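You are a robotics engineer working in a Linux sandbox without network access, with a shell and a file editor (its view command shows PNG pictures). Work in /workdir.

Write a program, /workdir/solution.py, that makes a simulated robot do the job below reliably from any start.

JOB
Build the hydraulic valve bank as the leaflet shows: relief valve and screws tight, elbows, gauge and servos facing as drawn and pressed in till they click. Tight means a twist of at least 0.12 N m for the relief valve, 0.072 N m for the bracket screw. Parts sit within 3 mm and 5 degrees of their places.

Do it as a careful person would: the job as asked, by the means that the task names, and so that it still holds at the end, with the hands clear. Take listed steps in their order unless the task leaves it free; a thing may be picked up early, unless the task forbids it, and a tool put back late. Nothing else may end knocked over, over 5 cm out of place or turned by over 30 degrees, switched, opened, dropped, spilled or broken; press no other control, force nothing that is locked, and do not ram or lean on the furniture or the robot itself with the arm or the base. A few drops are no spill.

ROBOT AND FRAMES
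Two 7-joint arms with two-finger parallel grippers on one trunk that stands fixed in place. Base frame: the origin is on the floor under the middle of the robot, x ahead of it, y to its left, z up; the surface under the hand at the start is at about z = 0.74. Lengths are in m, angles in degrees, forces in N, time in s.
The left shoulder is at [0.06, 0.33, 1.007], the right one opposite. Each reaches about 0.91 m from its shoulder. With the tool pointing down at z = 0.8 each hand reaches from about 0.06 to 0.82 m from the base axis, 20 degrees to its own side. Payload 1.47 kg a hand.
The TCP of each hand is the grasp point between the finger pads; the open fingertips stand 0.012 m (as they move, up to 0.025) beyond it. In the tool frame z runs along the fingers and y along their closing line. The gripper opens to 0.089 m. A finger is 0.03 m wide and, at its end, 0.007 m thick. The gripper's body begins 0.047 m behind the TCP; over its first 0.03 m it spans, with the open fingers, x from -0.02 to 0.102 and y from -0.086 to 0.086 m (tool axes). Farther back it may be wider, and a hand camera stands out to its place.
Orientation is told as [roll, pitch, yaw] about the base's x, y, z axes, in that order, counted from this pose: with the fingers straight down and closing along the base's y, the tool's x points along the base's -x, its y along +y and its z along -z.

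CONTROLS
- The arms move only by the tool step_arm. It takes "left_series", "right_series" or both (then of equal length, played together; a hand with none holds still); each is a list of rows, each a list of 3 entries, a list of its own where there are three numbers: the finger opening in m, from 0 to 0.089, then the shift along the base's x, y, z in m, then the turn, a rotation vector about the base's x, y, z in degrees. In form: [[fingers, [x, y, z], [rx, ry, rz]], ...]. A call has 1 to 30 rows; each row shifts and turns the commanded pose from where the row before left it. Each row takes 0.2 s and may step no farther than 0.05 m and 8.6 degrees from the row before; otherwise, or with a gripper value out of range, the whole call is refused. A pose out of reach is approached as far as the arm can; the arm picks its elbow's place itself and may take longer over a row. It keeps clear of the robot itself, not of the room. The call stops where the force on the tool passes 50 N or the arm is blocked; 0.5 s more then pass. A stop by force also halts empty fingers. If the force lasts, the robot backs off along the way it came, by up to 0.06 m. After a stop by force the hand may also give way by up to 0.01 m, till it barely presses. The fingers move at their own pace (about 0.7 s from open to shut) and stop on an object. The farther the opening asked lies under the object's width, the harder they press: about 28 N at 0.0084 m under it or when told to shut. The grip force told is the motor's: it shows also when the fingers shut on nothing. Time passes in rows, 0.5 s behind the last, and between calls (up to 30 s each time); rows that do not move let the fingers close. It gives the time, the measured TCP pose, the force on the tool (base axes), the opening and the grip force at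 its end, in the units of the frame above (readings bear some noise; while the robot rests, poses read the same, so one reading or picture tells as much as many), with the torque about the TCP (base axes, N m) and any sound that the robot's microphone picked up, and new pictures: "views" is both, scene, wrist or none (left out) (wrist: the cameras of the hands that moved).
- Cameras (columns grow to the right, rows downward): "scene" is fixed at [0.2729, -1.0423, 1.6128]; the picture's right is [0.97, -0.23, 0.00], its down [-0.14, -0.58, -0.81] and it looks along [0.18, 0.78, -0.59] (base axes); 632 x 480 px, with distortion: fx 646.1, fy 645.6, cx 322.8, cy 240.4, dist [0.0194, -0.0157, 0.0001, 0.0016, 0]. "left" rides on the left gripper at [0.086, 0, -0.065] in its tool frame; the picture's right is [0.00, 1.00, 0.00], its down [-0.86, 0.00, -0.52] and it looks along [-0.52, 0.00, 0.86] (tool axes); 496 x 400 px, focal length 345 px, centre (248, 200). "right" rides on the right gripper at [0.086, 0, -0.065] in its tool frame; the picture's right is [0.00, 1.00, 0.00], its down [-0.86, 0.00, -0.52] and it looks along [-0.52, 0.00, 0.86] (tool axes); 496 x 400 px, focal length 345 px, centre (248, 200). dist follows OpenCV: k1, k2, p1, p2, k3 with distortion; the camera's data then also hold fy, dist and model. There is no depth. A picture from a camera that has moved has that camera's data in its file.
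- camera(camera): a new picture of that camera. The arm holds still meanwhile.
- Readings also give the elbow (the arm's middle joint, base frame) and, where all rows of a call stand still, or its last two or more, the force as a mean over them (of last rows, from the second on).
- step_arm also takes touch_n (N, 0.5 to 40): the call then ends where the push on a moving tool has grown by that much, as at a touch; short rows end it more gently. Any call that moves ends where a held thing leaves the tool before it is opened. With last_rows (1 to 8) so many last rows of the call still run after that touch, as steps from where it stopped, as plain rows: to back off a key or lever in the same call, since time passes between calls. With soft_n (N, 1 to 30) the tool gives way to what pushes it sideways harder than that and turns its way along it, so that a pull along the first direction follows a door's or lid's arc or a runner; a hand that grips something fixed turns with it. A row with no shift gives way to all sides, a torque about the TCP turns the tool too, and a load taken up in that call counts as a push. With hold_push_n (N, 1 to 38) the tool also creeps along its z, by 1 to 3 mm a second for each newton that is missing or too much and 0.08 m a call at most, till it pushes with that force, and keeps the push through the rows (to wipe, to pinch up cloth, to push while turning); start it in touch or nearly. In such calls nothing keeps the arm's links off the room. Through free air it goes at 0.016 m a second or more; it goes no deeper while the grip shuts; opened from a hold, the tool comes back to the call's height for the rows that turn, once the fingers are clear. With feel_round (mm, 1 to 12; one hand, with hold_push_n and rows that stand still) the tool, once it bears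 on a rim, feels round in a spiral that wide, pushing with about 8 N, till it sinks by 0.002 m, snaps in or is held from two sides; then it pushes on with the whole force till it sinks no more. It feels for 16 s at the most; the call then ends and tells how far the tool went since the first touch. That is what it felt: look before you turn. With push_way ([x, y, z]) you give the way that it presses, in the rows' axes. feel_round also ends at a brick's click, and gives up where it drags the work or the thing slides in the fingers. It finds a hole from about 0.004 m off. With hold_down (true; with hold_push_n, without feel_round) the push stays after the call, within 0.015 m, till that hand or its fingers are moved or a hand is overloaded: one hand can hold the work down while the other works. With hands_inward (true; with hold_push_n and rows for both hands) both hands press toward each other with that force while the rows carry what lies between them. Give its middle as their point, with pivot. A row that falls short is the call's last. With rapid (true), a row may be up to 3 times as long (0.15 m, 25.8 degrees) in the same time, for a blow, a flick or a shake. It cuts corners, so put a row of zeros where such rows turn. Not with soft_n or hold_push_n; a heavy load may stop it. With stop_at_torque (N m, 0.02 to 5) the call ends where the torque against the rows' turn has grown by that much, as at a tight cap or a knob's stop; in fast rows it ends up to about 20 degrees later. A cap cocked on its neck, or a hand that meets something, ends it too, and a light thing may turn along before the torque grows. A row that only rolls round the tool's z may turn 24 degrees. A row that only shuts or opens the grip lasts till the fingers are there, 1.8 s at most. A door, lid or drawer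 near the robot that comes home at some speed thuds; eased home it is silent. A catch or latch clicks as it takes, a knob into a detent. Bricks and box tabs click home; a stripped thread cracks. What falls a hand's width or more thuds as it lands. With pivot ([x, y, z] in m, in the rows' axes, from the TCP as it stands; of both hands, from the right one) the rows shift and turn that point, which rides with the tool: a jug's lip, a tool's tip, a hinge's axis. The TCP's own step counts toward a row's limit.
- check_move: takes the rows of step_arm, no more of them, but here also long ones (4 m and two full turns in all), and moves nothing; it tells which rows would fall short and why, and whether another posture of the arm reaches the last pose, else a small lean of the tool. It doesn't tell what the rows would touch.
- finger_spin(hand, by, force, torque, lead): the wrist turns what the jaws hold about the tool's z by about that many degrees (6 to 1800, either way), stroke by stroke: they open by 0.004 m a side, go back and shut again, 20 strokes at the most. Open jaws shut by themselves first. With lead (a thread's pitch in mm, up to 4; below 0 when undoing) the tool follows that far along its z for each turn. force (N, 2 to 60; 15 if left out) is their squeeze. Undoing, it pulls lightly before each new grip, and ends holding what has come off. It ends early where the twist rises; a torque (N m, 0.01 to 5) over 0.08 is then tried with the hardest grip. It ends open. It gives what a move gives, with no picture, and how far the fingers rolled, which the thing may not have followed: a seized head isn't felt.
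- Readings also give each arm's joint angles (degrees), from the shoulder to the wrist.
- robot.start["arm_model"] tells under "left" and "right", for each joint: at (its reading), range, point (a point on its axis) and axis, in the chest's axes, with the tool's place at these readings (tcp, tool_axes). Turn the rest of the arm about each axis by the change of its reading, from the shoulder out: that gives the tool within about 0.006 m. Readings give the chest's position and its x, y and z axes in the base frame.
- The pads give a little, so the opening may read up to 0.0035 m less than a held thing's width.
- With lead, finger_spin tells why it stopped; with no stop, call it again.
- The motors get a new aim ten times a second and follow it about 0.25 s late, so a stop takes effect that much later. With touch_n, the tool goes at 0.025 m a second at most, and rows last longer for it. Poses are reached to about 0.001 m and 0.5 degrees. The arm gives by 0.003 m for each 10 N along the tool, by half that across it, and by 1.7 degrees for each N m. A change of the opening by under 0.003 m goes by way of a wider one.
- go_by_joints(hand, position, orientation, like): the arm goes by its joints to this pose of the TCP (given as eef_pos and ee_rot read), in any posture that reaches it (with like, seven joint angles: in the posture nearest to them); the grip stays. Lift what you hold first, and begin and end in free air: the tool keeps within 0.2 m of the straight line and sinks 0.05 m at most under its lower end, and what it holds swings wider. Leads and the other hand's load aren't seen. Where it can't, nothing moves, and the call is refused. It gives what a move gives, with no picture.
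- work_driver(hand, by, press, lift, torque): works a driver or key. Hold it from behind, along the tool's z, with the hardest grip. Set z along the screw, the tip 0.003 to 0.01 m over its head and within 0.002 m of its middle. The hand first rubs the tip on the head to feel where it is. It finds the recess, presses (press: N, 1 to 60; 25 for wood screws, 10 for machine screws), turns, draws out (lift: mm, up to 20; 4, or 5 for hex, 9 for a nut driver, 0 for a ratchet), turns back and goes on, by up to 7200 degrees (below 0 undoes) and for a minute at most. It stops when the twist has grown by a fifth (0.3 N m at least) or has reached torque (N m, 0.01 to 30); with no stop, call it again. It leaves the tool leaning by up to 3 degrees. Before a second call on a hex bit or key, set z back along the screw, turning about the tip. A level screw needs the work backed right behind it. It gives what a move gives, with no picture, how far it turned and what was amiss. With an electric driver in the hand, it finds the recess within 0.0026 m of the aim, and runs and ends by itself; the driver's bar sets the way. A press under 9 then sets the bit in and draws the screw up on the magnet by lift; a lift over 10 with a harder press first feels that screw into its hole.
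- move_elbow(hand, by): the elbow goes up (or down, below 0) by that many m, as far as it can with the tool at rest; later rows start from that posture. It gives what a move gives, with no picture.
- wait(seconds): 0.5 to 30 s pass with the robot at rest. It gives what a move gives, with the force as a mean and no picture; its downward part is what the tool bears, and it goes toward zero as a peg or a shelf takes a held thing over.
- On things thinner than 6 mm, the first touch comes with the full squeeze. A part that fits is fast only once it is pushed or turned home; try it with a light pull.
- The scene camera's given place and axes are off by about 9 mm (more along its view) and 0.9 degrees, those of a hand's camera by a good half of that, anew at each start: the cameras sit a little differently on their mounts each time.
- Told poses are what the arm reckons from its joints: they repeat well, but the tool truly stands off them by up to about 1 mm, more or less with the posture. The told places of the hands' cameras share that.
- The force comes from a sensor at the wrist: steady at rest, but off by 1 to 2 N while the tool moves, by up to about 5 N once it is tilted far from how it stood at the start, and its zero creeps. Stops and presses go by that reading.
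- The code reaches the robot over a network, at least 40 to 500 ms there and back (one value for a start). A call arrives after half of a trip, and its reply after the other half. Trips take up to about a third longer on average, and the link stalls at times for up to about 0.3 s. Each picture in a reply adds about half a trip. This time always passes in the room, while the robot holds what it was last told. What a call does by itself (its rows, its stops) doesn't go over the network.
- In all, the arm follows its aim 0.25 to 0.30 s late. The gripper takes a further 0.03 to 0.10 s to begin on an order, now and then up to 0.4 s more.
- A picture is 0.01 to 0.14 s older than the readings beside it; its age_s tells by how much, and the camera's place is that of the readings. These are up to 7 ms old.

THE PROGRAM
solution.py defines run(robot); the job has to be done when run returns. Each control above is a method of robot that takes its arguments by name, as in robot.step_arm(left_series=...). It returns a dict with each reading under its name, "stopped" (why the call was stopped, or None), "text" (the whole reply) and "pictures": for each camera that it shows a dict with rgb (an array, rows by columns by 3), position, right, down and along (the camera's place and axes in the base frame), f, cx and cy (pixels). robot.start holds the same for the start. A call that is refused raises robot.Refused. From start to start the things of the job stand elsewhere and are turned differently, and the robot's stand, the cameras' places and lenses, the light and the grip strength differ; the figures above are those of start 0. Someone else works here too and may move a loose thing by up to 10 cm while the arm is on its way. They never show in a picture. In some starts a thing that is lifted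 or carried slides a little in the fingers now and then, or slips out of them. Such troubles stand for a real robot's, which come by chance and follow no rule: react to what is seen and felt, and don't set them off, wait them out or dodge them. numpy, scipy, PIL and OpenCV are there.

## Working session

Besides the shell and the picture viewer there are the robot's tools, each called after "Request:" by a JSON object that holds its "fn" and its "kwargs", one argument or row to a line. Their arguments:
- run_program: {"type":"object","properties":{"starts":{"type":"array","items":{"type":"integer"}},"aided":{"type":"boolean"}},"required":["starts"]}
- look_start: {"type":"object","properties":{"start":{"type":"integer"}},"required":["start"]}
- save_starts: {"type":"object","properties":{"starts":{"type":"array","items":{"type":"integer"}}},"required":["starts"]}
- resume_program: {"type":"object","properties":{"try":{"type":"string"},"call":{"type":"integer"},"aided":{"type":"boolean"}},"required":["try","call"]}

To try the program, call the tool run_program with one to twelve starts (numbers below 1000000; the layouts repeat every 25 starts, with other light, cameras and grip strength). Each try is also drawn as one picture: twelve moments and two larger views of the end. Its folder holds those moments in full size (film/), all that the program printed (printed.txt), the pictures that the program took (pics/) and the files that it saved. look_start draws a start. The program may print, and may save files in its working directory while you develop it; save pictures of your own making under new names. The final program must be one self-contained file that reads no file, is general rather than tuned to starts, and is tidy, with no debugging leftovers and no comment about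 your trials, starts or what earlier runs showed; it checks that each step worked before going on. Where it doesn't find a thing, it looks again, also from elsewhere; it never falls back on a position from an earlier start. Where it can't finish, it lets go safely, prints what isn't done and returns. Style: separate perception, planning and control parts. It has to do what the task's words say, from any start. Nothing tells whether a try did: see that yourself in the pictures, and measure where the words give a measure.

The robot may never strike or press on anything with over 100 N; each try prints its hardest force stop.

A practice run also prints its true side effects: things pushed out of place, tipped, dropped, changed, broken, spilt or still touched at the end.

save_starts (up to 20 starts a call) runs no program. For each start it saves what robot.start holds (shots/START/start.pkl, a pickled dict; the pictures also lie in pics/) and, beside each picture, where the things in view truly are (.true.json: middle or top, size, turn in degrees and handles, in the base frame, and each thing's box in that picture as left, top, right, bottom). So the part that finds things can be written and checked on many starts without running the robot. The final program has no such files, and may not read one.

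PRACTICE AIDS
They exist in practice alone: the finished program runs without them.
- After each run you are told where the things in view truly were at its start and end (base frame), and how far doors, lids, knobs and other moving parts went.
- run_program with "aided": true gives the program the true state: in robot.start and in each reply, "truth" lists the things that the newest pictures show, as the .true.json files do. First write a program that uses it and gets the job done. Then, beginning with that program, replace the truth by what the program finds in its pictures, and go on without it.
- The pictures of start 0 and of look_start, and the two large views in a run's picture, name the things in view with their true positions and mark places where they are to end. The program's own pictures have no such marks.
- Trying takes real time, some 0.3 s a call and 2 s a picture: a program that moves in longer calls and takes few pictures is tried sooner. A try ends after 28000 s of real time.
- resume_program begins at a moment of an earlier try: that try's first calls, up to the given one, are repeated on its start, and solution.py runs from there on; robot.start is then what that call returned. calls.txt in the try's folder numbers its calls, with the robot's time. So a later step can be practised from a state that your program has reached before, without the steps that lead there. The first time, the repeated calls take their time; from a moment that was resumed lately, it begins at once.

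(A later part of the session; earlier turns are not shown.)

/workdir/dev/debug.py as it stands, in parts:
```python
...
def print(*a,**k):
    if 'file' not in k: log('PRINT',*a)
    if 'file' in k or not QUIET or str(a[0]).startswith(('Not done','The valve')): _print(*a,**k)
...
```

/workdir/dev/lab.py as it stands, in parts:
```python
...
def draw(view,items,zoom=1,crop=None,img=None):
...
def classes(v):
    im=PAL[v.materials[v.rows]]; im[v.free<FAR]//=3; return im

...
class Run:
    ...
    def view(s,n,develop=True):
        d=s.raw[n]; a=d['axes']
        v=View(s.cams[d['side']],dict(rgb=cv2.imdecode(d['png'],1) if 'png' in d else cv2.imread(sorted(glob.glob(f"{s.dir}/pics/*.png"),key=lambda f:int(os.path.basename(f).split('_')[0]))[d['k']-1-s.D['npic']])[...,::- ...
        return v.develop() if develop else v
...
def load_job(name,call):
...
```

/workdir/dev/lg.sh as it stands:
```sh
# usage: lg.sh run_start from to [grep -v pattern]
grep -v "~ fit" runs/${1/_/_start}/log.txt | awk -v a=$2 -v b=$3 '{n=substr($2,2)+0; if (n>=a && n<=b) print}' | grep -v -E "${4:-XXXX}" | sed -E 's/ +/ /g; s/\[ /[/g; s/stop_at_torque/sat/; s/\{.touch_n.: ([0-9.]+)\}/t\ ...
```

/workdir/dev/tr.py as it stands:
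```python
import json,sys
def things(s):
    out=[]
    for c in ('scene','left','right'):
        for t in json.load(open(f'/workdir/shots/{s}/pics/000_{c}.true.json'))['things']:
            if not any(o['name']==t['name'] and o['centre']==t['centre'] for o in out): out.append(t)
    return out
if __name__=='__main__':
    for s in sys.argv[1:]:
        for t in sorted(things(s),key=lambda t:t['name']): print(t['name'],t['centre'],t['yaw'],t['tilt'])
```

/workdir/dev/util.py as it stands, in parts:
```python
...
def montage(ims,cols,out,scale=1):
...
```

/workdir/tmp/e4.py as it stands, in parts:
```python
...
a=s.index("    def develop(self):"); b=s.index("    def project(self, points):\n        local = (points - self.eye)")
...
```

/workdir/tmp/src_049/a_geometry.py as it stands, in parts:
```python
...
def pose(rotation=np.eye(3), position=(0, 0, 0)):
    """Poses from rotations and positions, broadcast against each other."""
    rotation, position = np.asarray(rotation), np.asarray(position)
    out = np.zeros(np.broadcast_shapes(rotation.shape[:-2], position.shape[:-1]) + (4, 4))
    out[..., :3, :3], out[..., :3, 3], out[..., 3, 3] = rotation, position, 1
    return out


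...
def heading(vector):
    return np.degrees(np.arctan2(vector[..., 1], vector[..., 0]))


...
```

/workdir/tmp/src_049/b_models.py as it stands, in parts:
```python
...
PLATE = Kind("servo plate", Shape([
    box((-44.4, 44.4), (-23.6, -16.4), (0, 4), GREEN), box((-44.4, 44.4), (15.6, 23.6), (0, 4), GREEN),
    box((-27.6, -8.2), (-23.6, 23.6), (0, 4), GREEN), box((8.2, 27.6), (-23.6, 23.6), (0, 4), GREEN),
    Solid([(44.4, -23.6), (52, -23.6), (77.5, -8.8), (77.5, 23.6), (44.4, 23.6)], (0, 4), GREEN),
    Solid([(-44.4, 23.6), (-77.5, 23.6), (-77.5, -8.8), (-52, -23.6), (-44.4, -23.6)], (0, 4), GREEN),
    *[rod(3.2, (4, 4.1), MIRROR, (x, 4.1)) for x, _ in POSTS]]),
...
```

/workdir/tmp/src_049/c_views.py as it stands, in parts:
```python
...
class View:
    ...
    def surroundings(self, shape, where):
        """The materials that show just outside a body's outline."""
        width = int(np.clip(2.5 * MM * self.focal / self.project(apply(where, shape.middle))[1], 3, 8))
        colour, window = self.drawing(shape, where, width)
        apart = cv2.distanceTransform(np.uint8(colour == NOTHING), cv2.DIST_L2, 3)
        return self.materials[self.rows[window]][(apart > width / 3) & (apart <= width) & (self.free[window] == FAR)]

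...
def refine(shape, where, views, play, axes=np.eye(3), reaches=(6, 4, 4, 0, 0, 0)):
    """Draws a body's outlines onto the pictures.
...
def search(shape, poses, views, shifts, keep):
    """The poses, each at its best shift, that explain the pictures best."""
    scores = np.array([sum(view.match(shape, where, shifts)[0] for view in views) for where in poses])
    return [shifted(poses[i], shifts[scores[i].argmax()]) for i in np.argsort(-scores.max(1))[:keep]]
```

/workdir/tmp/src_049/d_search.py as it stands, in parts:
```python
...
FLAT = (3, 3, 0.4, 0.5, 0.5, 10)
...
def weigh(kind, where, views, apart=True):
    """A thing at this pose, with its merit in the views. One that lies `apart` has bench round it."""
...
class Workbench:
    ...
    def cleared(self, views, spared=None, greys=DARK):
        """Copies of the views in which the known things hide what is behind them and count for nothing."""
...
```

```bash
cd /workdir; cat src/d_search.py
```

```text
PLAN_CELL = 2 * MM
PLAN = np.moveaxis(np.mgrid[-0.1:1.1:PLAN_CELL, -0.9:0.8:PLAN_CELL], 0, -1)
FLAT = (3, 3, 0.4, 0.5, 0.5, 10)
LEANING = (4, 4, 4, 20, 20, 20)
BY_EDGES = (0, 0, 0)
LEAST_MERIT = 0.42
RACK_HEIGHT = 23 * MM
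TALLEST = 0.23
STEP = 0.1 * MM


@dataclass(eq=False)
class Thing:
    kind: Kind
    pose: np.ndarray
    merit: float = 0.0    # how well the pictures bear the pose out, 1 at best,
    support: float = 0.0  # and that weighed by how much of them it explains
    sure: bool = False    # it has been seen from close by
    failures: int = 0

    @property
    def middle(self):
        return apply(self.pose, self.kind.shape.middle)


def shift_between(thing, other):
    """How far a thing's corners are, at most, from where they are in another fit of it."""
    return norm(apply(thing.pose, thing.kind.shape.corners) - apply(other.pose, thing.kind.shape.corners)).max()


def plan_cells(points, cell=PLAN_CELL):
    """Where points are on the plan of the bench, as pixels of a map."""
    return ((points[..., :2] - PLAN[0, 0] + (PLAN_CELL - cell) / 2) / cell)[..., ::-1]


def on_plan(view, image, height):
    """An image (0 to 1) laid onto the plan at a height over the bench, and where the view reaches."""
    steps = np.array([Y * PLAN_CELL, X * PLAN_CELL, np.r_[PLAN[0, 0], TABLE + height] - view.eye])
    lens = np.array([[view.focal, 0, view.centre[0]], [0, view.focal, view.centre[1]], [0, 0, 1]])
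    across, down = ((np.arange(view.size[i]) - view.centre[i]) / view.focal * view.axes[2, i] for i in (0, 1))
    depth = (TABLE + height - view.eye[2]) / np.minimum(across + down[:, None] + view.axes[2, 2], -1e-3)
    reached = (depth > 0) & (depth < view.free)
    layers = np.dstack([image * reached, reached]).astype(np.float32)
    return cv2.warpPerspective(layers, lens @ (steps @ view.axes).T, PLAN.shape[1::-1], flags=cv2.WARP_INVERSE_MAP | cv2.INTER_LINEAR)


def votes(views, image_of, height):
    """For each cell of the plan, the mean of what the views show there at a height, and how many reach it."""
    total = sum(on_plan(view, image_of(view), height) for view in views)
    return total[..., 0] / np.maximum(total[..., 1], 1), total[..., 1]


def blurred(plan, radius):
    return cv2.GaussianBlur(plan, (0, 0), radius / PLAN_CELL)


def bench_outline(views):
    """The corners of the bench top, as cells of the plan."""
    yellow = votes(views, lambda view: view.shows(BENCH) & view.yellow[view.rows], 0)[0]
    top = cv2.morphologyEx(np.uint8(blurred(yellow, 4 * MM) > 0.55), cv2.MORPH_OPEN, np.ones((9, 9)))
    _, patches, sizes, _ = cv2.connectedComponentsWithStats(top)
    return cv2.convexHull(cv2.findNonZero(np.uint8(patches == 1 + sizes[1:, cv2.CC_STAT_AREA].argmax())))[:, 0]


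def filled(outline):
    return cv2.fillConvexPoly(np.zeros(PLAN.shape[:2], np.uint8), cv2.convexHull(np.int32(outline)), 1)


def furniture_heights(views, outline, unknown):
    """How high racks, the leaflet and other things stand over each cell. Small ones count as `unknown` high."""
    def footprint(colours, height):
        taken = votes(views, lambda view: view.shows(colours), height)[0]
        clear = votes(views, lambda view: view.shows(BENCH), height)[0]
        return cv2.morphologyEx(np.uint8(taken > 2.5 * clear + 0.05) & on_bench, cv2.MORPH_OPEN, np.ones((3, 3)))

    origin = plan_cells(np.zeros(3))
    on_bench = cv2.erode(filled(np.vstack([outline, origin + 4 * (outline - origin)])), np.ones((7, 7)))
    heights = np.float32(RACK_HEIGHT * (footprint([WOOD], 12 * MM) | footprint([WOOD], 20 * MM)))
    foreign = cv2.morphologyEx(footprint(range(BRASS, GREY), 6 * MM), cv2.MORPH_OPEN, np.ones((5, 5)))
    for contour in cv2.findContours(foreign, cv2.RETR_EXTERNAL, cv2.CHAIN_APPROX_SIMPLE)[0]:
        corners = PLAN[tuple(cv2.approxPolyDP(cv2.convexHull(contour), 2, True)[:, 0, ::-1].T)]
        sides = np.roll(corners, -1, 0) - corners
        inward = unit(sides[:, ::-1] * [1, -1])
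        front = np.argmax(norm(sides) * (inward * unit(corners)).sum(1))
        if norm(sides[front]) > 0.15:
            behind = filled(plan_cells(np.vstack([corners, corners + 0.3 * inward[front]])))
            heights = np.maximum(heights, behind * np.clip((PLAN - corners[front]) @ inward[front] * 2.2 + 0.015, 0, 0.33))
        else:
            heights = np.maximum(heights, filled(contour[:, 0]) * unknown)
    return np.float32(heights)


def without_fringes(heights, things):
    """The furniture without the specks that are only the blurred edges of small parts."""
    _, patches, sizes, _ = cv2.connectedComponentsWithStats(np.uint8(heights > 0))
    near = np.any([norm(PLAN - thing.middle[:2]) < thing.kind.shape.radius + 4 * MM for thing in things], 0)
    return heights * ~(near & (sizes[patches, cv2.CC_STAT_AREA] < 33))


def resting(kind, ups, step, floor=0):
    """Poses of a thing that lies with these directions up, its mark over the origin."""
    turns = np.vstack([turn(Z, np.arange(0, 1 if kind.round and not any(up[:2]) else 360, step))
                       @ Rotation.align_vectors([Z], [unit(np.array(up, float))])[0].as_matrix() for up in ups])
    places = -turns @ np.multiply(kind.mark[:3], MM)
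    places[:, 2] = TABLE + floor * MM - (turns[:, 2] @ kind.shape.corners.T).min(1)
    return pose(turns, places)


def leans(kind):
    """The directions in a part that may point up while it leans on something."""
    if kind is PLATE:
        return [turn(axis, tilt) @ Z for axis, tilts in ((X, (-25, -12, 12, 25)), (Y, (-18, -9, 9, 18))) for tilt in tilts]
    return [turn(Z, yaw) @ turn(Y, pitch) @ Z for pitch in range(0, 181, 30)
            for yaw in np.linspace(0, 360, 1 if kind.round or pitch % 180 == 0 else 8 if pitch % 120 == 30 else 12, endpoint=False)]


def best_views(views, point, most=4):
    """The nearest views of a point; all by one camera, where that has two."""
    seeing = sorted((view for view in views if view.sees(point + 12 * MM * np.array([X, -X, Y, -Y])).sum() > 2),
                    key=lambda view: norm(view.eye - point))
    for view in seeing:
        same = [other for other in seeing if other.camera is view.camera]
        if len(same) > 1:
            return same[:most]
    return seeing[:most]


def weigh(kind, where, views, apart=True):
    """A thing at this pose, with its merit in the views. One that lies `apart` has bench round it."""
    shape = kind.shape
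    score, area = np.sum([view.match(shape, where, grain=32) for view in views], 0)[:, 0]
    offsets, sharpness = np.hstack([view.edge_offsets(shape, where, 0)[2:] for view in views])
    if not (area and len(offsets)):
        return Thing(kind, where)
    merit = 0.5 + 0.5 * score / (SUREST * (area + 0.03 * len(views) * (shape.radius / MM) ** 2))
    merit *= min(1, 0.25 + 0.5 * np.mean(sharpness * np.exp(-(offsets / 1.5) ** 2)))
    if apart:
        around = np.concatenate([view.surroundings(shape, where) for view in views] + [[BENCH]])
        own = np.isin(around, (DARK, PALE) if kind.colour == GREY else kind.colour)
        merit *= np.clip(0.5 + np.isin(around, (BENCH, WOOD, MIRROR)).mean(), 0, 1) * max(0, 1 - 2.5 * own.mean())
    return Thing(kind, where, merit, merit * max(score, 0) ** 0.5)


def fit_at(kind, spot, views, floors, hints):
    """The pose that explains the views best, of a thing whose mark is near a spot. `hints` are poses that it may have."""
    def best(poses, at, rises, keep, play):
        across = np.linspace(-1, 1, 7) * np.clip(0.9 * kind.mark[3], 6, 18)
        shifts = np.array(list(itertools.product(across, across, rises))) * MM
        found = search(kind.shape, shifted(poses, at * [1, 1, 0]), views, shifts, keep)
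        return max((weigh(kind, refine(kind.shape, where, views, play), views) for where in found), key=support_of)

    step = np.clip(0.35 / kind.shape.radius, 5, 20)
    thing = max((best(np.vstack([resting(kind, [up], step, floor) for floor in floors]), spot, (0,), 1 + 2 // len(kind.rests), FLAT)
                 for up in kind.rests), key=support_of)
    if len(views) < 2 or kind not in PARTS or thing.merit < 0.15 or (kind is SCREW and thing.merit > 0.55):
        return thing
    starts = [thing.pose] + [where for where in hints if norm(where[:3, 3] - spot) < kind.shape.radius]
    leaning = max((weigh(kind, refine(kind.shape, where, views, LEANING), views) for where in starts), key=support_of)
    if leaning.merit < 0.68:
        poses = resting(kind, leans(kind), np.clip(0.5 / kind.shape.radius, 10, 30), min(floors))
        leaning = max(leaning, best(poses, apply(thing.pose, np.multiply(kind.mark[:3], MM)), (0, 5, 10), 8, LEANING), key=support_of)
    if leaning.support < 1.06 * thing.support:
        return thing
    return weigh(kind, refine(kind.shape, settled(leaning), views, (3, 3, 0.3, 0.5, 0.5, 5), reaches=(4, 0, 0)), views)


def settled(thing):
    """The pose of a thing without the small leans and gaps that come from the fit alone."""
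    ups = unit(np.array(thing.kind.rests, float)) @ (thing.pose[:3, :3] @ turn(Z, heading(thing.pose[2, :3]) * thing.kind.round)).T
    up = ups[ups[:, 2].argmax()]
    rotation = Rotation.align_vectors([Z], [up])[0].as_matrix() if angle_between(up, Z) < min(14, 0.4 / thing.kind.shape.radius) else np.eye(3)
    where = pose(rotation, thing.middle - rotation @ thing.middle) @ thing.pose
    gap = apply(where, thing.kind.shape.corners)[:, 2].min() - TABLE
    return shifted(where, -gap * Z * (gap < 2.5 * MM))


def support_of(thing):
    return thing.support


def find(kind, count, views, area, floors=(), hints=()):
    """Up to so many things of a kind, the surest first. `area` weighs the plan's cells; what is found is painted out."""
    radius, floors, found, fits = kind.mark[3] * MM, floors or kind.floors, [], []
    height = apply(resting(kind, kind.rests[:1], 360, floors[0])[0], np.multiply(kind.mark[:3], MM))[2] - TABLE
    share = votes(views, lambda view: view.chance(kind.colour), height)[0]
    strength = (blurred(share, 0.6 * radius) - 1.5 * blurred(share, radius + 12 * MM) * (kind is not PLATE)) * area
    peaks = (strength == cv2.dilate(strength, np.ones((7, 7)))) & (strength > 0.03)
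    for spot in PLAN[peaks][np.argsort(-strength[peaks])][:count + 4]:
        spot = np.r_[spot, TABLE + height]
        near = [view for view in views if view.sees(spot)] if kind is STAND else best_views(views, spot)
        if near and all(norm(spot - other.middle) > 8 * MM for other in fits):
            fits.append(fit_at(kind, spot, near, floors, hints))
            fits[-1].merit *= lookup(area, plan_cells(spot))
    for thing in sorted(fits, key=lambda fit: -fit.merit):
        if thing.merit > LEAST_MERIT and len(found) < count and all(norm(thing.middle - other.middle) > 9 * MM for other in found):
            found.append(faced(thing, best_views(views, thing.middle)) or thing)
            for view in views:
                view.paint_out(kind.shape, thing.pose)
    return found


def follow(thing, views, play, reach=(6, 6), axes=np.eye(3)):
    """A thing found again near where it was, within `reach` mm along the first two of `axes`."""
    shifts = np.array(list(itertools.product(*np.outer(reach, np.linspace(-MM, MM, 9)), [0]))) @ axes.T
    starts = [thing.pose] + search(thing.kind.shape, [thing.pose], views, shifts, 1)
    poses = [refine(thing.kind.shape, thing.pose, views, play, axes, BY_EDGES)]
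    poses += [refine(thing.kind.shape, where, views, play, axes) for where in starts]
    fits = [weigh(thing.kind, where, views, apart=False) for where in poses]
    found = max(fits, key=lambda fit: fit.merit - 0.02 * (fit is fits[-1]))
    if thing.kind.round:
        found.pose[:3, :3] = pointed(thing.pose[:3, :3], found.pose[:3, 2])
    return found


def faced(thing, views):
    """A thing turned about its axis as its small marks show: the gauge's needle, or the servo's shaft and dot."""
    if thing.kind is SERVO and thing.pose[2, 2] > 0.9:
        return read_dot(thing, views)
    if thing.kind is SERVO:
        return replace(thing, pose=max(thing.pose @ pose(turn(Z, [0, 180])), key=lambda where: sum(
            view.match(SERVO_MARKS, where, grain=50)[0][0] for view in views)))
    return read_dial(thing, views) if thing.kind is GAUGE else thing


def read_dot(servo, views):
    """An upright servo facing as the dot on its top shows, or None where no view has that face."""
    ring = turn(Z, np.arange(0, 360, 30)) @ X
    poses = servo.pose @ pose(turn(Z, [0, 180]))
    spots = apply(poses, (SERVO_DOT + np.vstack([1.5 * ring, 6 * ring])) * MM)
    greys = [sample(view.rgb.mean(2), view.project(spots)[0]) for view in views if view.sees(spots).all()]
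    if not greys:
        return None
    inside, around = np.median(np.reshape(greys, (-1, 2, 2, len(ring))), -1).T
    return replace(servo, pose=poses[abs(inside - around).sum(1).argmax()])


def read_dial(gauge, views):
    """The gauge with its pose turned about its axis as the needle shows, or None where no view has the dial."""
    def darkness(points):
        return -sample(grey, view.project(apply(gauge.pose, (points + 19.1 * Z) * MM))[0])

    angles = np.arange(0, 360, 1.0)
    ring = turn(Z, angles) @ X
    seeing = [view for view in views if angle_between(view.eye - gauge.middle, gauge.pose[:3, 2]) < 62
              and view.sees(apply(gauge.pose, (10 * ring + 19.1 * Z) * MM)).all()]
    if not seeing:
        return None
    view = min(seeing, key=lambda other: norm(other.eye - gauge.middle))
    grey, patch = view.rgb.mean(2), np.mgrid[-4:4:0.05, -4:4:0.05, 0:1].reshape(3, 160, 160).T
    hub = patch.reshape(-1, 3)[cv2.GaussianBlur(darkness(patch), (0, 0), 12).argmax()]
    dark = darkness(hub + ring[:, None] * np.linspace(4, 10, 13)[:, None])
    dark = np.sort(dark - np.median(dark), 1)[:, :11].mean(1)
    weight = np.clip(dark - 0.4 * dark.max(), 0, None) * (abs(wrap(angles - angles[dark.argmax()])) < 15)
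    return Thing(GAUGE, gauge.pose @ pose(turn(Z, heading(weight @ ring) - NEEDLE)), gauge.merit, gauge.support)


def find_tipped(part, view):
    """The best fit of a held part that has tipped between the pads."""
    pads = pose(position=(np.clip(part.middle[0], -12 * MM, 12 * MM), 0, finger_reach(view.gap) - 5 * MM))
    poses = view.tool @ pads @ pose(turn(Y, np.arange(-100, 101, 10))) @ inverse(pads) @ part.pose
    axes, across = view.tool[:3, :3], np.linspace(-8, 8, 9) * MM
    starts = search(part.kind.shape, poses, [view], np.array(list(itertools.product(across, [0], across))) @ axes.T, 3)
    fits = [refine(part.kind.shape, where, [view], (2, 0.3, 2, 0.7, 8, 0.7), axes) for where in starts]
    return max((weigh(part.kind, where, [view], apart=False) for where in fits), key=lambda fit: fit.merit)


def find_held(part, view):
    """The pose of a part between the fingers, in the tool's frame: as it was, unless it has plainly slid down or tipped."""
    closing = view.tool[:3, 1]
    side = unit(np.cross(closing, Z))
    axes = np.transpose([side, np.cross(closing, side), closing])
    before = Thing(part.kind, view.tool @ part.pose)
    found = follow(before, [view], (0.2, 0.7, 0.25, 0.7, 0.7, 1), (1, 8), axes)
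    if found.merit < 0.52:
        found, needed = find_tipped(part, view), 0.8
    else:
        kept = follow(before, [view], (0.3, 0.1, 0.3, 0.7, 0.7, 1), (1, 0.5), axes).merit
        needed = kept + min(0.1, 0.45 * (1 - kept))
    return inverse(view.tool) @ found.pose if found.merit > needed and shift_between(found, before) > 2.5 * MM else part.pose


def find_seated(kind, seat_pose, views):
    """A part standing in its seat, at whatever height and turn."""
    def best(heights, rise):
        starts = search(kind.shape, seat_pose @ pose(turn(Z, turns)), views, np.outer(heights, Z * MM), len(turns))
        opposed = [where for where in starts if where[:3, 0] @ starts[0][:3, 0] < -0.8]  # a ring on the block can pass for a spout
        fits = [refine(kind.shape, start, views, (0.5, 0.5, rise, 0.3, 0.3, 6), reaches=reaches)
                for start in starts[:1] + opposed[:1] for reaches in (BY_EDGES, (4, 4, 0, 0))]
        return max((weigh(kind, where, views, apart=False) for where in fits), key=lambda fit: fit.merit)

    turns = np.zeros(1) if kind.round else np.arange(0, 360, 180 if kind in (SERVO, PLATE) else 10)
    home, raised = best([0], 0.5), best(np.arange(1.5, 9, 1.5), 2)
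    return raised if raised.merit > home.merit + 0.04 else home


class Workbench:
    """What is known of the bench: its furniture, the loose parts, and the block with what is fitted to it."""

    def __init__(self):
        self.outline = self.stand = self.block = None
        self.furniture = np.full(PLAN.shape[:2], TALLEST, np.float32)
        self.loose = []
        self.fitted = []

    def missing(self, kind):
        wanted = sum(seat.kind is kind and seat not in self.fitted for seat in SEATS)
        return wanted - sum(thing.kind is kind for thing in self.loose)

    def seat_pose(self, seat):
        return pose(pointed(self.block.pose[:3, :3]), apply(self.block.pose, np.multiply(seat.place, MM)))

    def fit(self, seat):
        """Notes that a seat is finished. Its part belongs to the block from now on."""
        self.fitted.append(seat)
        part = [solid.moved(pose(position=np.multiply(seat.place, MM))) for solid in seat.kind.shape.solids]
        self.block.kind = replace(BLOCK, shape=Shape(self.block.kind.shape.solids + part))

    def area(self):
        """How likely each cell is to hold a part."""
        area = np.float32(cv2.dilate(filled(self.outline), np.ones((7, 7))))
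        if self.block:
            area *= np.clip(1.9 - 2 * norm(PLAN - self.block.middle[:2]), 0.5, 1)
        return area

    def cleared(self, views, spared=None, greys=DARK):
        """Copies of the views in which the known things hide what is behind them and count for nothing."""
        views = [view.behind(self.stand.kind.shape, self.stand.pose) if self.stand else view for view in views]
        views = [view.copy() for view in views]
        for thing, view in itertools.product([self.block] + self.loose, views):
            if thing and thing is not spared:
                view.paint_out(thing.kind.shape, thing.pose, greys)
        return views

    def before_block(self, views):
        """The views without what is behind the block or sunk into it."""
        return [view.behind(self.block.kind.shape, shifted(self.block.pose, -MM * Z)) for view in views]

    def survey(self, views):
        """Takes in the whole bench anew."""
        kind = self.block.kind if self.block else BLOCK
        self.outline, self.loose, self.block, self.stand = bench_outline(views), [], None, None
        self.block, = find(kind, 1, self.cleared(views), self.area()) or [None]
        self.stand, = find(STAND, 1, self.cleared(views), self.area()) or [None]
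        views = self.cleared(views)
        for kind in PARTS:
            self.loose += find(kind, self.missing(kind), views, self.area()) if self.missing(kind) else []
        for thing in filter(None, self.loose + [self.block]):
            standing = thing.pose[2, 2] > 0.995 and apply(thing.pose, thing.kind.shape.corners)[:, 2].min() < TABLE + 1.5 * MM
            thing.sure = thing is self.block or (thing.kind in (SPOOL, COUPLING, RELIEF) and standing)
        self.furniture = without_fringes(furniture_heights(views, self.outline, 0.06 if self.stand else TALLEST), self.loose)
        for plate, rest in itertools.product((thing for thing in self.loose if thing.kind is PLATE), PLATE_REST):
            under = (filled(plan_cells(apply(plate.pose, rest.corners))) > 0) & (self.furniture < RACK_HEIGHT + MM)
            self.furniture[under] = np.minimum(self.furniture[under], rest.corners[:, 2].max())

    def search(self, kind, views, hints=()):
        """Looks for the missing parts of a kind on the bench and the racks, or else on top of the block and of its plate."""
        found = find(kind, self.missing(kind), self.cleared(views), self.area(), kind.floors + (BLOCK_TOP,), hints)
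        tops = [(BLOCK_TOP, apply(self.block.pose, 1.15 * self.block.kind.shape.corners))] * (kind is not SCREW)  # grey on grey is not seen
        tops += [(BLOCK_TOP + PLATE_TOP, apply(self.seat_pose(seat), 0.9 * PLATE.shape.corners)) for seat in self.fitted if seat.kind is PLATE]
        bare = self.cleared(views, greys={SERVO: PALE, SCREW: MIRROR}.get(kind, DARK))
        for top, corners in tops:
            found = found or find(kind, 1, bare, np.float32(filled(plan_cells(corners))), (top, top - 10), hints)
        self.loose += found
        return found

    def follow_block(self, views):
        """Finds the block again near where it was, and tells whether it is there."""
        level = pose(turn(Z, heading(self.block.pose[:3, 0])), np.r_[self.block.pose[:2, 3], TABLE + BLOCK_TOP * MM])
        found = follow(Thing(self.block.kind, level), views, (3, 3, 1.5, 0.7, 0.7, 3), (8, 8))
        self.block.sure = found.merit > (LEAST_MERIT if shift_between(found, self.block) < 3.5 * MM else 0.55)
        if self.block.sure:
            self.block.pose = found.pose
        return self.block.sure

    def find_block(self, views):
        """Looks for the block after it has moved, and tells whether it is found."""
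        for found in find(self.block.kind, 1, self.cleared(views, self.block), self.area()):
            self.block.pose, self.block.sure = found.pose, True
        return self.block.sure

    def heights(self, spared=None):
        """How many steps high all is that stands on the bench, on a plan with cells of 1 mm."""
        heights = cv2.resize(np.uint16(self.furniture / STEP), None, fx=2, fy=2, interpolation=cv2.INTER_NEAREST)
        things = [thing for thing in [self.block, self.stand] + self.loose if thing and thing is not spared]
        solids = [apply(thing.pose, solid.corners) for thing in things for solid in thing.kind.shape.solids]
        tops = np.zeros_like(heights)
        for corners in sorted(solids, key=lambda points: points[:, 2].max()):
            top = (corners[:, 2].max() - TABLE) / STEP
            cv2.fillConvexPoly(tops, cv2.convexHull(np.int32(plan_cells(corners, MM) * 16)), top, shift=4)
        return np.maximum(heights, tops)
```

```bash
cd /workdir; W=200 bash dev/lg.sh 049_106 564 573 "zzz" | cut -c1-200; cat dev/show.py | head -30
```

```text
1099.5 #564 ~ follow 165 (v564) valve block m0.89 [622.9 -11.7 760.1] yaw-78.4 up[-1 0 100] e[-0.2 1.1] tyaw-79.0
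1099.5 #564 ~ seated 166 (v564) gauge m0.94 [618.9 8.9 760.2] yaw-79.6 up[0 0 100] e[-0.1 0.9 -0.8] tyaw-79.0 tilt0
1099.5 #564 off [0.1 0.2 -0. ]
1099.5 #564 = find_placed -0.1987 
1099.5 #564 fill servo plate
1099.5 #564 examine servo plate m0.79 [798. 13.7 754.3] yaw-68.2 up[0 0 100] e[2. -0.3 2.3] tyaw-68.0 tilt0
1099.5 #564 travel left [758. 13.7 867.3] tilt31 q[28 48 -2 73 -23 32 44] 0.06
1104.0 #567 travel left [726. 55.3 840. ] tilt56 q[10 45 10 106 -15 -27 0] 0.06
1106.9 #569 = search () 
1106.9 #569 look_for servo plate
1106.9 #569 travel left [763.4 33.7 939.9] tilt31 q[23 41 -1 76 9 33 -14] 0.06
1111.4 #571 travel left [693.5 74.1 904.3] tilt56 q[7 32 11 117 -20 -24 6] 0.06
1114.3 #573 = search (servo plate m0.50 [797.2 13.4 754. ] yaw-67.7 up[1 0 100] e[1.2 -0.6 2.1] tyaw-68.0 tilt0) 
1114.3 #573 examine servo plate m0.50 [797.2 13.4 754. ] yaw-67.7 up[1 0 100] e[1.2 -0.6 2.1] tyaw-68.0 tilt0
1114.3 #573 travel left [762.6 33.5 867. ] tilt31 q[19 46 5 79 3 24 -11] 0.06
exec(open('dev/lab.py').read())
ims=[]; cls=True; size=240; cols=6
for a in sys.argv[1:]:
    if a=='-n': cls=False
    elif a.startswith('-s'): size=int(a[2:]); cols=1440//size
    elif '_' in a: R=Run(a.replace('_','_start'))
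    elif a[0]=='v': ims.append(cv2.resize(R.view(int(a[1:]),False).rgb.astype(np.uint8),(size,size)))
    else: ims+=R.show(int(a),cls,size)
montage(ims,cols,'tmp/a.png')
```

```bash
cd /workdir; cat > tmp/p1.py <<'E'
exec(open('dev/lab.py').read())
R=Run('049_start106'); job=load_job('049_106',564)
print([n for n in R.raw if 563<n<574])
p=[t for t in job.bench.loose if t.kind is PLATE][0]
ims=[]
for n in [n for n in R.raw if 564<n<574]:
    v=R.view(n); ims+=[draw(v,[(PLATE.shape,p.pose)])]
for n in [n for n in R.raw if 564<n<574]:
    v=R.view(n); ims+=[classes(v)]
montage([cv2.resize(i,(360,290)) for i in ims],4,'tmp/a.png')
vs=[R.view(n) for n in R.raw if 564<n<570]
job.bench.loose.remove(p)
cl=job.bench.cleared(vs)
_f=fit_at
def fit_at(*a):
    r=_f(*a); print('fit',a[1]*1000,r.merit,r.pose[:3,3]*1000,heading(r.pose[:3,0])); return r
print(job.bench.search(PLATE,vs,[p.pose]))
w=refine(PLATE.shape,p.pose,cl,FLAT); print(weigh(PLATE,w,cl).merit,weigh(PLATE,w,cl,False).merit,[weigh(PLATE,w,[c],False).merit for c in cl])
print(np.bincount(np.concatenate([v.surroundings(PLATE.shape,w) for v in cl])))
E
python tmp/p1.py
```

```text
[564, 567, 569, 571, 573]
fit [980.  48. 758.] 0.04850958583510162 [969.76  70.46 754.05] -86.3199361514951
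fit [804.   0. 758.] 0.31191902797523424 [797.24  14.32 754.19] -67.59711742924127
fit [686. -40. 758.] 0.31119721796189764 [664.57 -60.45 761.31] -52.77939795150465
fit [690.  -36.  765.3] 0.12578221583509647 [667.84 -56.53 761.32] -56.30549294118075
[]
0.29278317950374205 0.8677592810136483 [np.float64(0.7837056808782815), np.float64(0.9655621142561929)]
[1391  838   25    5    5    3    0 1075  713]
```

View /workdir/tmp/a.png

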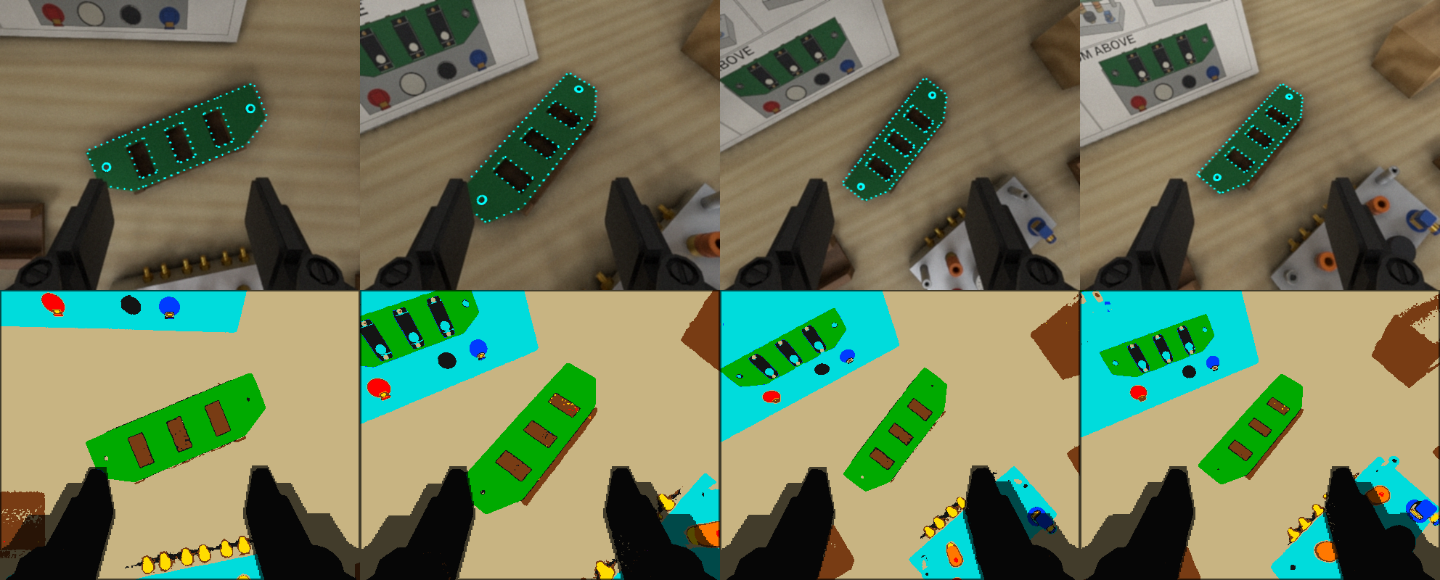

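```bash
cd /workdir; cat src/c_views.py | sed -n 95,344p
```

```text
        return np.vstack([points, points * [1, -1, 1]]), np.vstack([ways, ways * [-1, 1, -1]])

    def calibrate(self, views):
        """Finds the mount's error from where the fingers show in pictures at several openings."""
        def project(view, points, mount):
            local = (points - CAMERA_PLACE - mount[:3]) @ CAMERA_AXES @ Rotation.from_rotvec(mount[3:]).as_matrix()
            return local[..., :2] / local[..., 2:] * view.focal + view.centre

        def edges(view, mount):
            points, ways = self.finger_edges(view.gap)
            pixels = project(view, points, mount)
            return points, pixels, unit(project(view, points + 1e-4 * ways, mount) - pixels)[:, ::-1] * [1, -1]

        def measure(view, reach):
            points, pixels, out = edges(view, self.mount)
            grey, steps, out = view.rgb.mean(2), np.arange(-reach, reach + 0.1, 0.25), out[:, None]
            line = pixels[:, None] + steps[:, None] * out
            rise = sample(grey, line + 0.75 * out) - sample(grey, line - 0.75 * out)
            rise *= sample(grey, line - 2.5 * out) < 0.6 * sample(grey, line + 2.5 * out)
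            weight = np.clip(rise - 0.6 * rise.max(1, keepdims=True), 1e-9, None)
            found = pixels + out[:, 0] * (weight @ steps / weight.sum(1))[:, None]
            return view, points, found, out[:, 0] * (rise.max(1, keepdims=True) > 6)

        def misses(mount):
            return np.concatenate([((project(view, points, mount) - found) * out).sum(1)
                                   for view, points, found, out in measured] + [mount[3:] * 120])

        shifts = np.array(list(itertools.product(np.arange(-15, 16) * MM, repeat=3)))
        contrast = 0
        for view in views:
            grey = np.log(cv2.GaussianBlur(view.rgb.mean(2), (0, 0), 1.5) + 10)
            points, _, out = edges(view, np.zeros(6))
            pixels = project(view, points - shifts[:, None], np.zeros(6))
            contrast += np.clip(sample(grey, pixels + 3 * out) - sample(grey, pixels - 3 * out), -0.5, 0.5).sum(1)
        self.mount = np.r_[shifts[contrast.argmax()], 0, 0, 0]
        for reach in (5, 3, 2.5):
            measured = [measure(view, reach) for view in views]
            self.mount = least_squares(misses, self.mount, x_scale=MM, loss="soft_l1", f_scale=0.4).x


class View:
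    """One picture of a hand camera. Depths are counted along the camera's axis."""

    def __init__(self, camera, picture, tool, gap):
        self.camera, self.tool, self.gap = camera, tool, gap
        self.rgb = np.asarray(picture["rgb"], np.uint8)
        self.told_axes = np.transpose([picture["right"], picture["down"], picture["along"]])
        self.focal, self.centre = picture["f"], np.array([picture["cx"], picture["cy"]]) - 0.5
        self.size = np.array(self.rgb.shape[1::-1])

    def develop(self):
        """Places the view by the camera's calibration, and gives each pixel its row in a table of tints."""
        self.eye = apply(self.tool, CAMERA_PLACE + self.camera.mount[:3])
        self.axes = self.told_axes @ Rotation.from_rotvec(self.camera.mount[3:]).as_matrix()
        self.free = np.pad(np.full(self.size[::-1] - 4, FAR, np.float32), 2)
        self.free = self.behind(Shape(finger_solids(self.gap)), self.tool).free
        tints = self.tints().reshape(-1, 3)
        _, first, rows = np.unique(np.rint(tints / TINT_STEPS) @ [1, 1e3, 1e6], return_index=True, return_inverse=True)
        self.rows = rows.reshape(self.size[::-1]).astype(np.min_scalar_type(len(first)))
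        odds, materials = material_odds(tints[first])
        # The last row is for pixels that are explained already.
        self.odds = np.vstack([odds, np.r_[np.full(MIRROR, -SUREST / 2), 0]]).astype(np.float16)
        self.materials = np.uint8(np.r_[materials, MIRROR])
        self.yellow = np.r_[tints[first, 1] - tints[first, 0] > -0.05, False]
        return self

    def tints(self):
        """The colour of each pixel, reckoned against the bench nearby."""
        def spread(image):
            small = cv2.resize(image, None, fx=0.125, fy=0.125, interpolation=cv2.INTER_AREA)
            return cv2.resize(cv2.GaussianBlur(small, (0, 0), 4), tuple(self.size))

        rgb = cv2.GaussianBlur(np.float32(self.rgb), (0, 0), 0.6)
        colour = log_colour(rgb, self.camera.bench)
        like_bench = np.exp(-(colour[..., 0] / 0.06) ** 2 - (colour[..., 1] / 0.1) ** 2) * (self.free == FAR)
        level = rgb[..., 1] / self.camera.bench[1]
        usual = ((like_bench * level).sum() + 500) / (like_bench.sum() + 500)
        light = (spread(like_bench * level) + 0.03 * usual) / (spread(like_bench) + 0.03)
        return log_colour(rgb, self.camera.bench * np.float32(np.maximum(light, 0.75 * usual))[..., None])

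    def copy(self):
        view = copy.copy(self)
        view.rows = self.rows.copy()
        return view

    def shows(self, materials):
        return np.isin(self.materials, materials)[self.rows]

    def chance(self, colour):
        return (1 / (1 + np.exp(-1.5 * np.float32(self.odds[:, colour]))))[self.rows]

    def odds_at(self, pixels, colours):
        return self.odds[lookup(self.rows, pixels), colours]

    def project(self, points):
        local = (points - self.eye) @ self.axes
        depth = np.maximum(local[..., 2], 1e-3)
        return local[..., :2] / depth[..., None] * self.focal + self.centre, depth

    def rays(self, pixels):
        return (pixels - self.centre) / self.focal @ self.axes[:, :2].T + self.axes[:, 2]

    def on_plane(self, pixels, height):
        rays = self.rays(pixels)
        return self.eye + rays * ((height - self.eye[2]) / np.minimum(rays[..., 2], -1e-3))[..., None]

    def sees(self, points):
        pixels, depth = self.project(points)
        return depth < lookup(self.free, pixels)

    def cast(self, shape, where, pixels):
        rays = self.rays(pixels.reshape(-1, 2)) @ where[:3, :3]
        depth, colour = shape.cast(apply(inverse(where), self.eye), rays)
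        return depth.reshape(pixels.shape[:-1]), colour.reshape(pixels.shape[:-1])

    def frame(self, shape, where):
        """The corners of the pixel box round a body."""
        pixels = self.project(apply(where, shape.corners))[0]
        return np.clip([pixels.min(0) - 2, pixels.max(0) + 3], 0, self.size).astype(int)

    def behind(self, shape, where):
        """This view with all that a body hides left out."""
        view = copy.copy(self)
        (left, top), (right, bottom) = self.frame(shape, where)
        if right > left and bottom > top:
            depth = self.cast(shape, where, np.mgrid[left:right:2, top:bottom:2].T + 0.5)[0]
            depth = cv2.erode(np.minimum(depth, FAR).repeat(2, 0).repeat(2, 1), np.ones((3, 3)))[:bottom - top, :right - left]
            view.free = self.free.copy()
            view.free[top:bottom, left:right] = np.minimum(self.free[top:bottom, left:right], depth)
        return view

    def drawing(self, shape, where, border):
        """A body's colours in the pixels round it, and those pixels."""
        low, high = self.frame(shape, where)
        (left, top), (right, bottom) = np.maximum(low - border, 0), np.minimum(high + border, self.size)
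        stride = 1 + (right - left) * (bottom - top) // 15000
        depth, colour = (layer.repeat(stride, 0).repeat(stride, 1)[:bottom - top, :right - left] for layer in
                         self.cast(shape, where, np.mgrid[left:right:stride, top:bottom:stride].T + (stride - 1) / 2))
        return colour, np.s_[top:bottom, left:right]

    def surroundings(self, shape, where):
        """The materials that show just outside a body's outline."""
        width = int(np.clip(2.5 * MM * self.focal / self.project(apply(where, shape.middle))[1], 3, 8))
        colour, window = self.drawing(shape, where, width)
        apart = cv2.distanceTransform(np.uint8(colour == NOTHING), cv2.DIST_L2, 3)
        return self.materials[self.rows[window]][(apart > width / 3) & (apart <= width) & (self.free[window] == FAR)]

    def paint_out(self, shape, where, greys=DARK):
        """Makes the pixels that a body explains count for nothing else: those of its own colours, and the greys from `greys` on."""
        colour, window = self.drawing(shape, where, 5)
        shown = self.materials[self.rows[window]]
        for own in np.unique(colour[colour != NOTHING]):
            near = cv2.dilate(np.uint8(colour == own), np.ones((9, 9))) > 0
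            self.rows[window][near & ((shown == own) | (shown >= (DARK if own == GREY else greys)))] = len(self.materials) - 1

    def match(self, shape, where, shifts=np.zeros((1, 3)), grain=20):
        """For each shift of a body, the summed odds of its colours and the area in sight, in square mm."""
        middle = apply(where, shape.middle)
        centre, distance = self.project(middle)
        pixels = self.project(apply(where, shape.corners))[0]
        (left, top), (right, bottom) = pixels.min(0), pixels.max(0)
        step = np.sqrt((right - left) * (bottom - top)) / grain
        pixels = np.mgrid[left + step / 2:right:step, top + step / 2:bottom:step].reshape(2, -1).T
        depth, colour = self.cast(shape, where, pixels)
        telling = (colour != NOTHING) & (colour != MIRROR)
        moved, farther = self.project(middle + shifts)
        pixels = pixels[telling] + (moved - centre)[:, None]
        seen = depth[telling] + (farther - distance)[:, None] < lookup(self.free, pixels)
        area = (step * distance / self.focal / MM) ** 2
        return (self.odds_at(pixels, colour[telling]) * seen).sum(1, np.float32) * area, seen.sum(1) * area

    def edge_offsets(self, shape, where, reach):
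        """Points on a body's outlines, their normals in the picture, and how far off the picture has them.

        With a reach (pixels) the materials' odds tell; without, the nearest step in colour does.
        """
        distance = self.project(apply(where, shape.middle))[1]
        spacing = max(2.5 * distance / self.focal, shape.radius / 14)
        points, ways = shape.outline(apply(inverse(where), self.eye), spacing)
        points, ways = apply(where, points), ways @ where[:3, :3].T
        pixels, depth = self.project(points)
        normals = unit(self.project(points + 1e-4 * ways)[0] - pixels)[:, ::-1] * [1, -1]
        beside = pixels[:, None] + np.array([[-0.5], [0.5]]) * normals[:, None]
        nearest, colours = self.cast(shape, where, beside)
        keep = (colours[:, 0] != colours[:, 1]) & (nearest.min(1) > depth - 4.5 * MM)
        keep &= lookup(self.free, pixels[:, None] + np.array([[-2], [2]]) * normals[:, None]).min(1) > depth - 2 * MM
        points, pixels, normals, depth = points[keep], pixels[keep], normals[keep], depth[keep]
        if not len(points):
            return points, normals, depth, depth

        def line(steps):
            return pixels[:, None] + steps[:, None] * normals[:, None]

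        if reach:
            stride = max(1, reach / 4)
            steps = np.arange(-4, 5)
            colours = self.cast(shape, where, line(np.arange(-8.5, 9) * stride))[1]
            colours[colours == NOTHING] = MIRROR
            spots = line(np.arange(-4.5, 5) * stride)
            seen = lookup(self.free, spots) > depth[:, None] - 2 * MM
            score = np.transpose([(self.odds_at(spots, colours[:, 4 - k:14 - k]) * seen).sum(1, np.float32) for k in steps])
            chance = np.exp((score - score.max(1, keepdims=True)) / 2)
            chance /= chance.sum(1, keepdims=True)
            offset = chance @ steps
            doubt = chance @ steps ** 2 - offset ** 2
            return points, normals, offset * stride, np.clip(1 / (doubt + 0.5) - 0.14, 0, None) / stride ** 2
        steps = np.arange(-2.5, 2.6, 0.5)
        profile = sample(self.rgb, line(np.arange(-3, 3.1, 0.5)))
        slopes = profile[:, 2:] - profile[:, :-2]
        slope = (slopes * unit(slopes[:, 3:-3].sum(1))[:, None]).sum(2)
        peak = (slope * np.exp(-(steps / 3) ** 2)).max(1)
        chance = np.clip(slope * np.exp(-(steps / 4) ** 2) - 0.55 * peak[:, None], 1e-9, None)
        return points, normals, chance @ steps / chance.sum(1), 3 * peak ** 2 / (peak ** 2 + 200)


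def refine(shape, where, views, play, axes=np.eye(3), reaches=(6, 4, 4, 0, 0, 0)):
    """Draws a body's outlines onto the pictures.

    `play` tells how far it may be off along the columns of `axes` (mm) and about them (degrees).
    """
    stiffness = 1 / np.r_[np.multiply(play[:3], MM), np.radians(play[3:])] ** 2
    total = np.zeros(6)
    for reach in reaches:
        pivot = apply(where, shape.middle)
        rows, offsets, weights = [], [], []
        for view in views:
            points, normals, offset, weight = view.edge_offsets(shape, where, reach)
            pixels, depth = view.project(points)
            slant = -((pixels - view.centre) * normals).sum(1)
            pull = np.c_[normals * view.focal, slant] @ view.axes.T / depth[:, None]
            rows.append(np.c_[pull @ axes, np.cross(points - pivot, pull) @ axes])
            offsets.append(offset)
            weights.append(weight * 0.25)
        rows, offsets, weights = np.vstack(rows), np.concatenate(offsets), np.concatenate(weights)
        step, trust = np.zeros(6), 1
        for _ in range(4):
            weighted = rows.T * weights * trust
            step = np.linalg.solve(weighted @ rows + np.diag(stiffness), weighted @ offsets - stiffness * total)
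            trust = 1 / (1 + ((rows @ step - offsets) / (reach / 3 or 0.6)) ** 2)
        total += step
        rotation = Rotation.from_rotvec(axes @ step[3:]).as_matrix()
        where = pose(rotation, pivot + axes @ step[:3] - rotation @ pivot) @ where
    return where


def search(shape, poses, views, shifts, keep):
    """The poses, each at its best shift, that explain the pictures best."""
    scores = np.array([sum(view.match(shape, where, shifts)[0] for view in views) for where in poses])
    return [shifted(poses[i], shifts[scores[i].argmax()]) for i in np.argsort(-scores.max(1))[:keep]]
```

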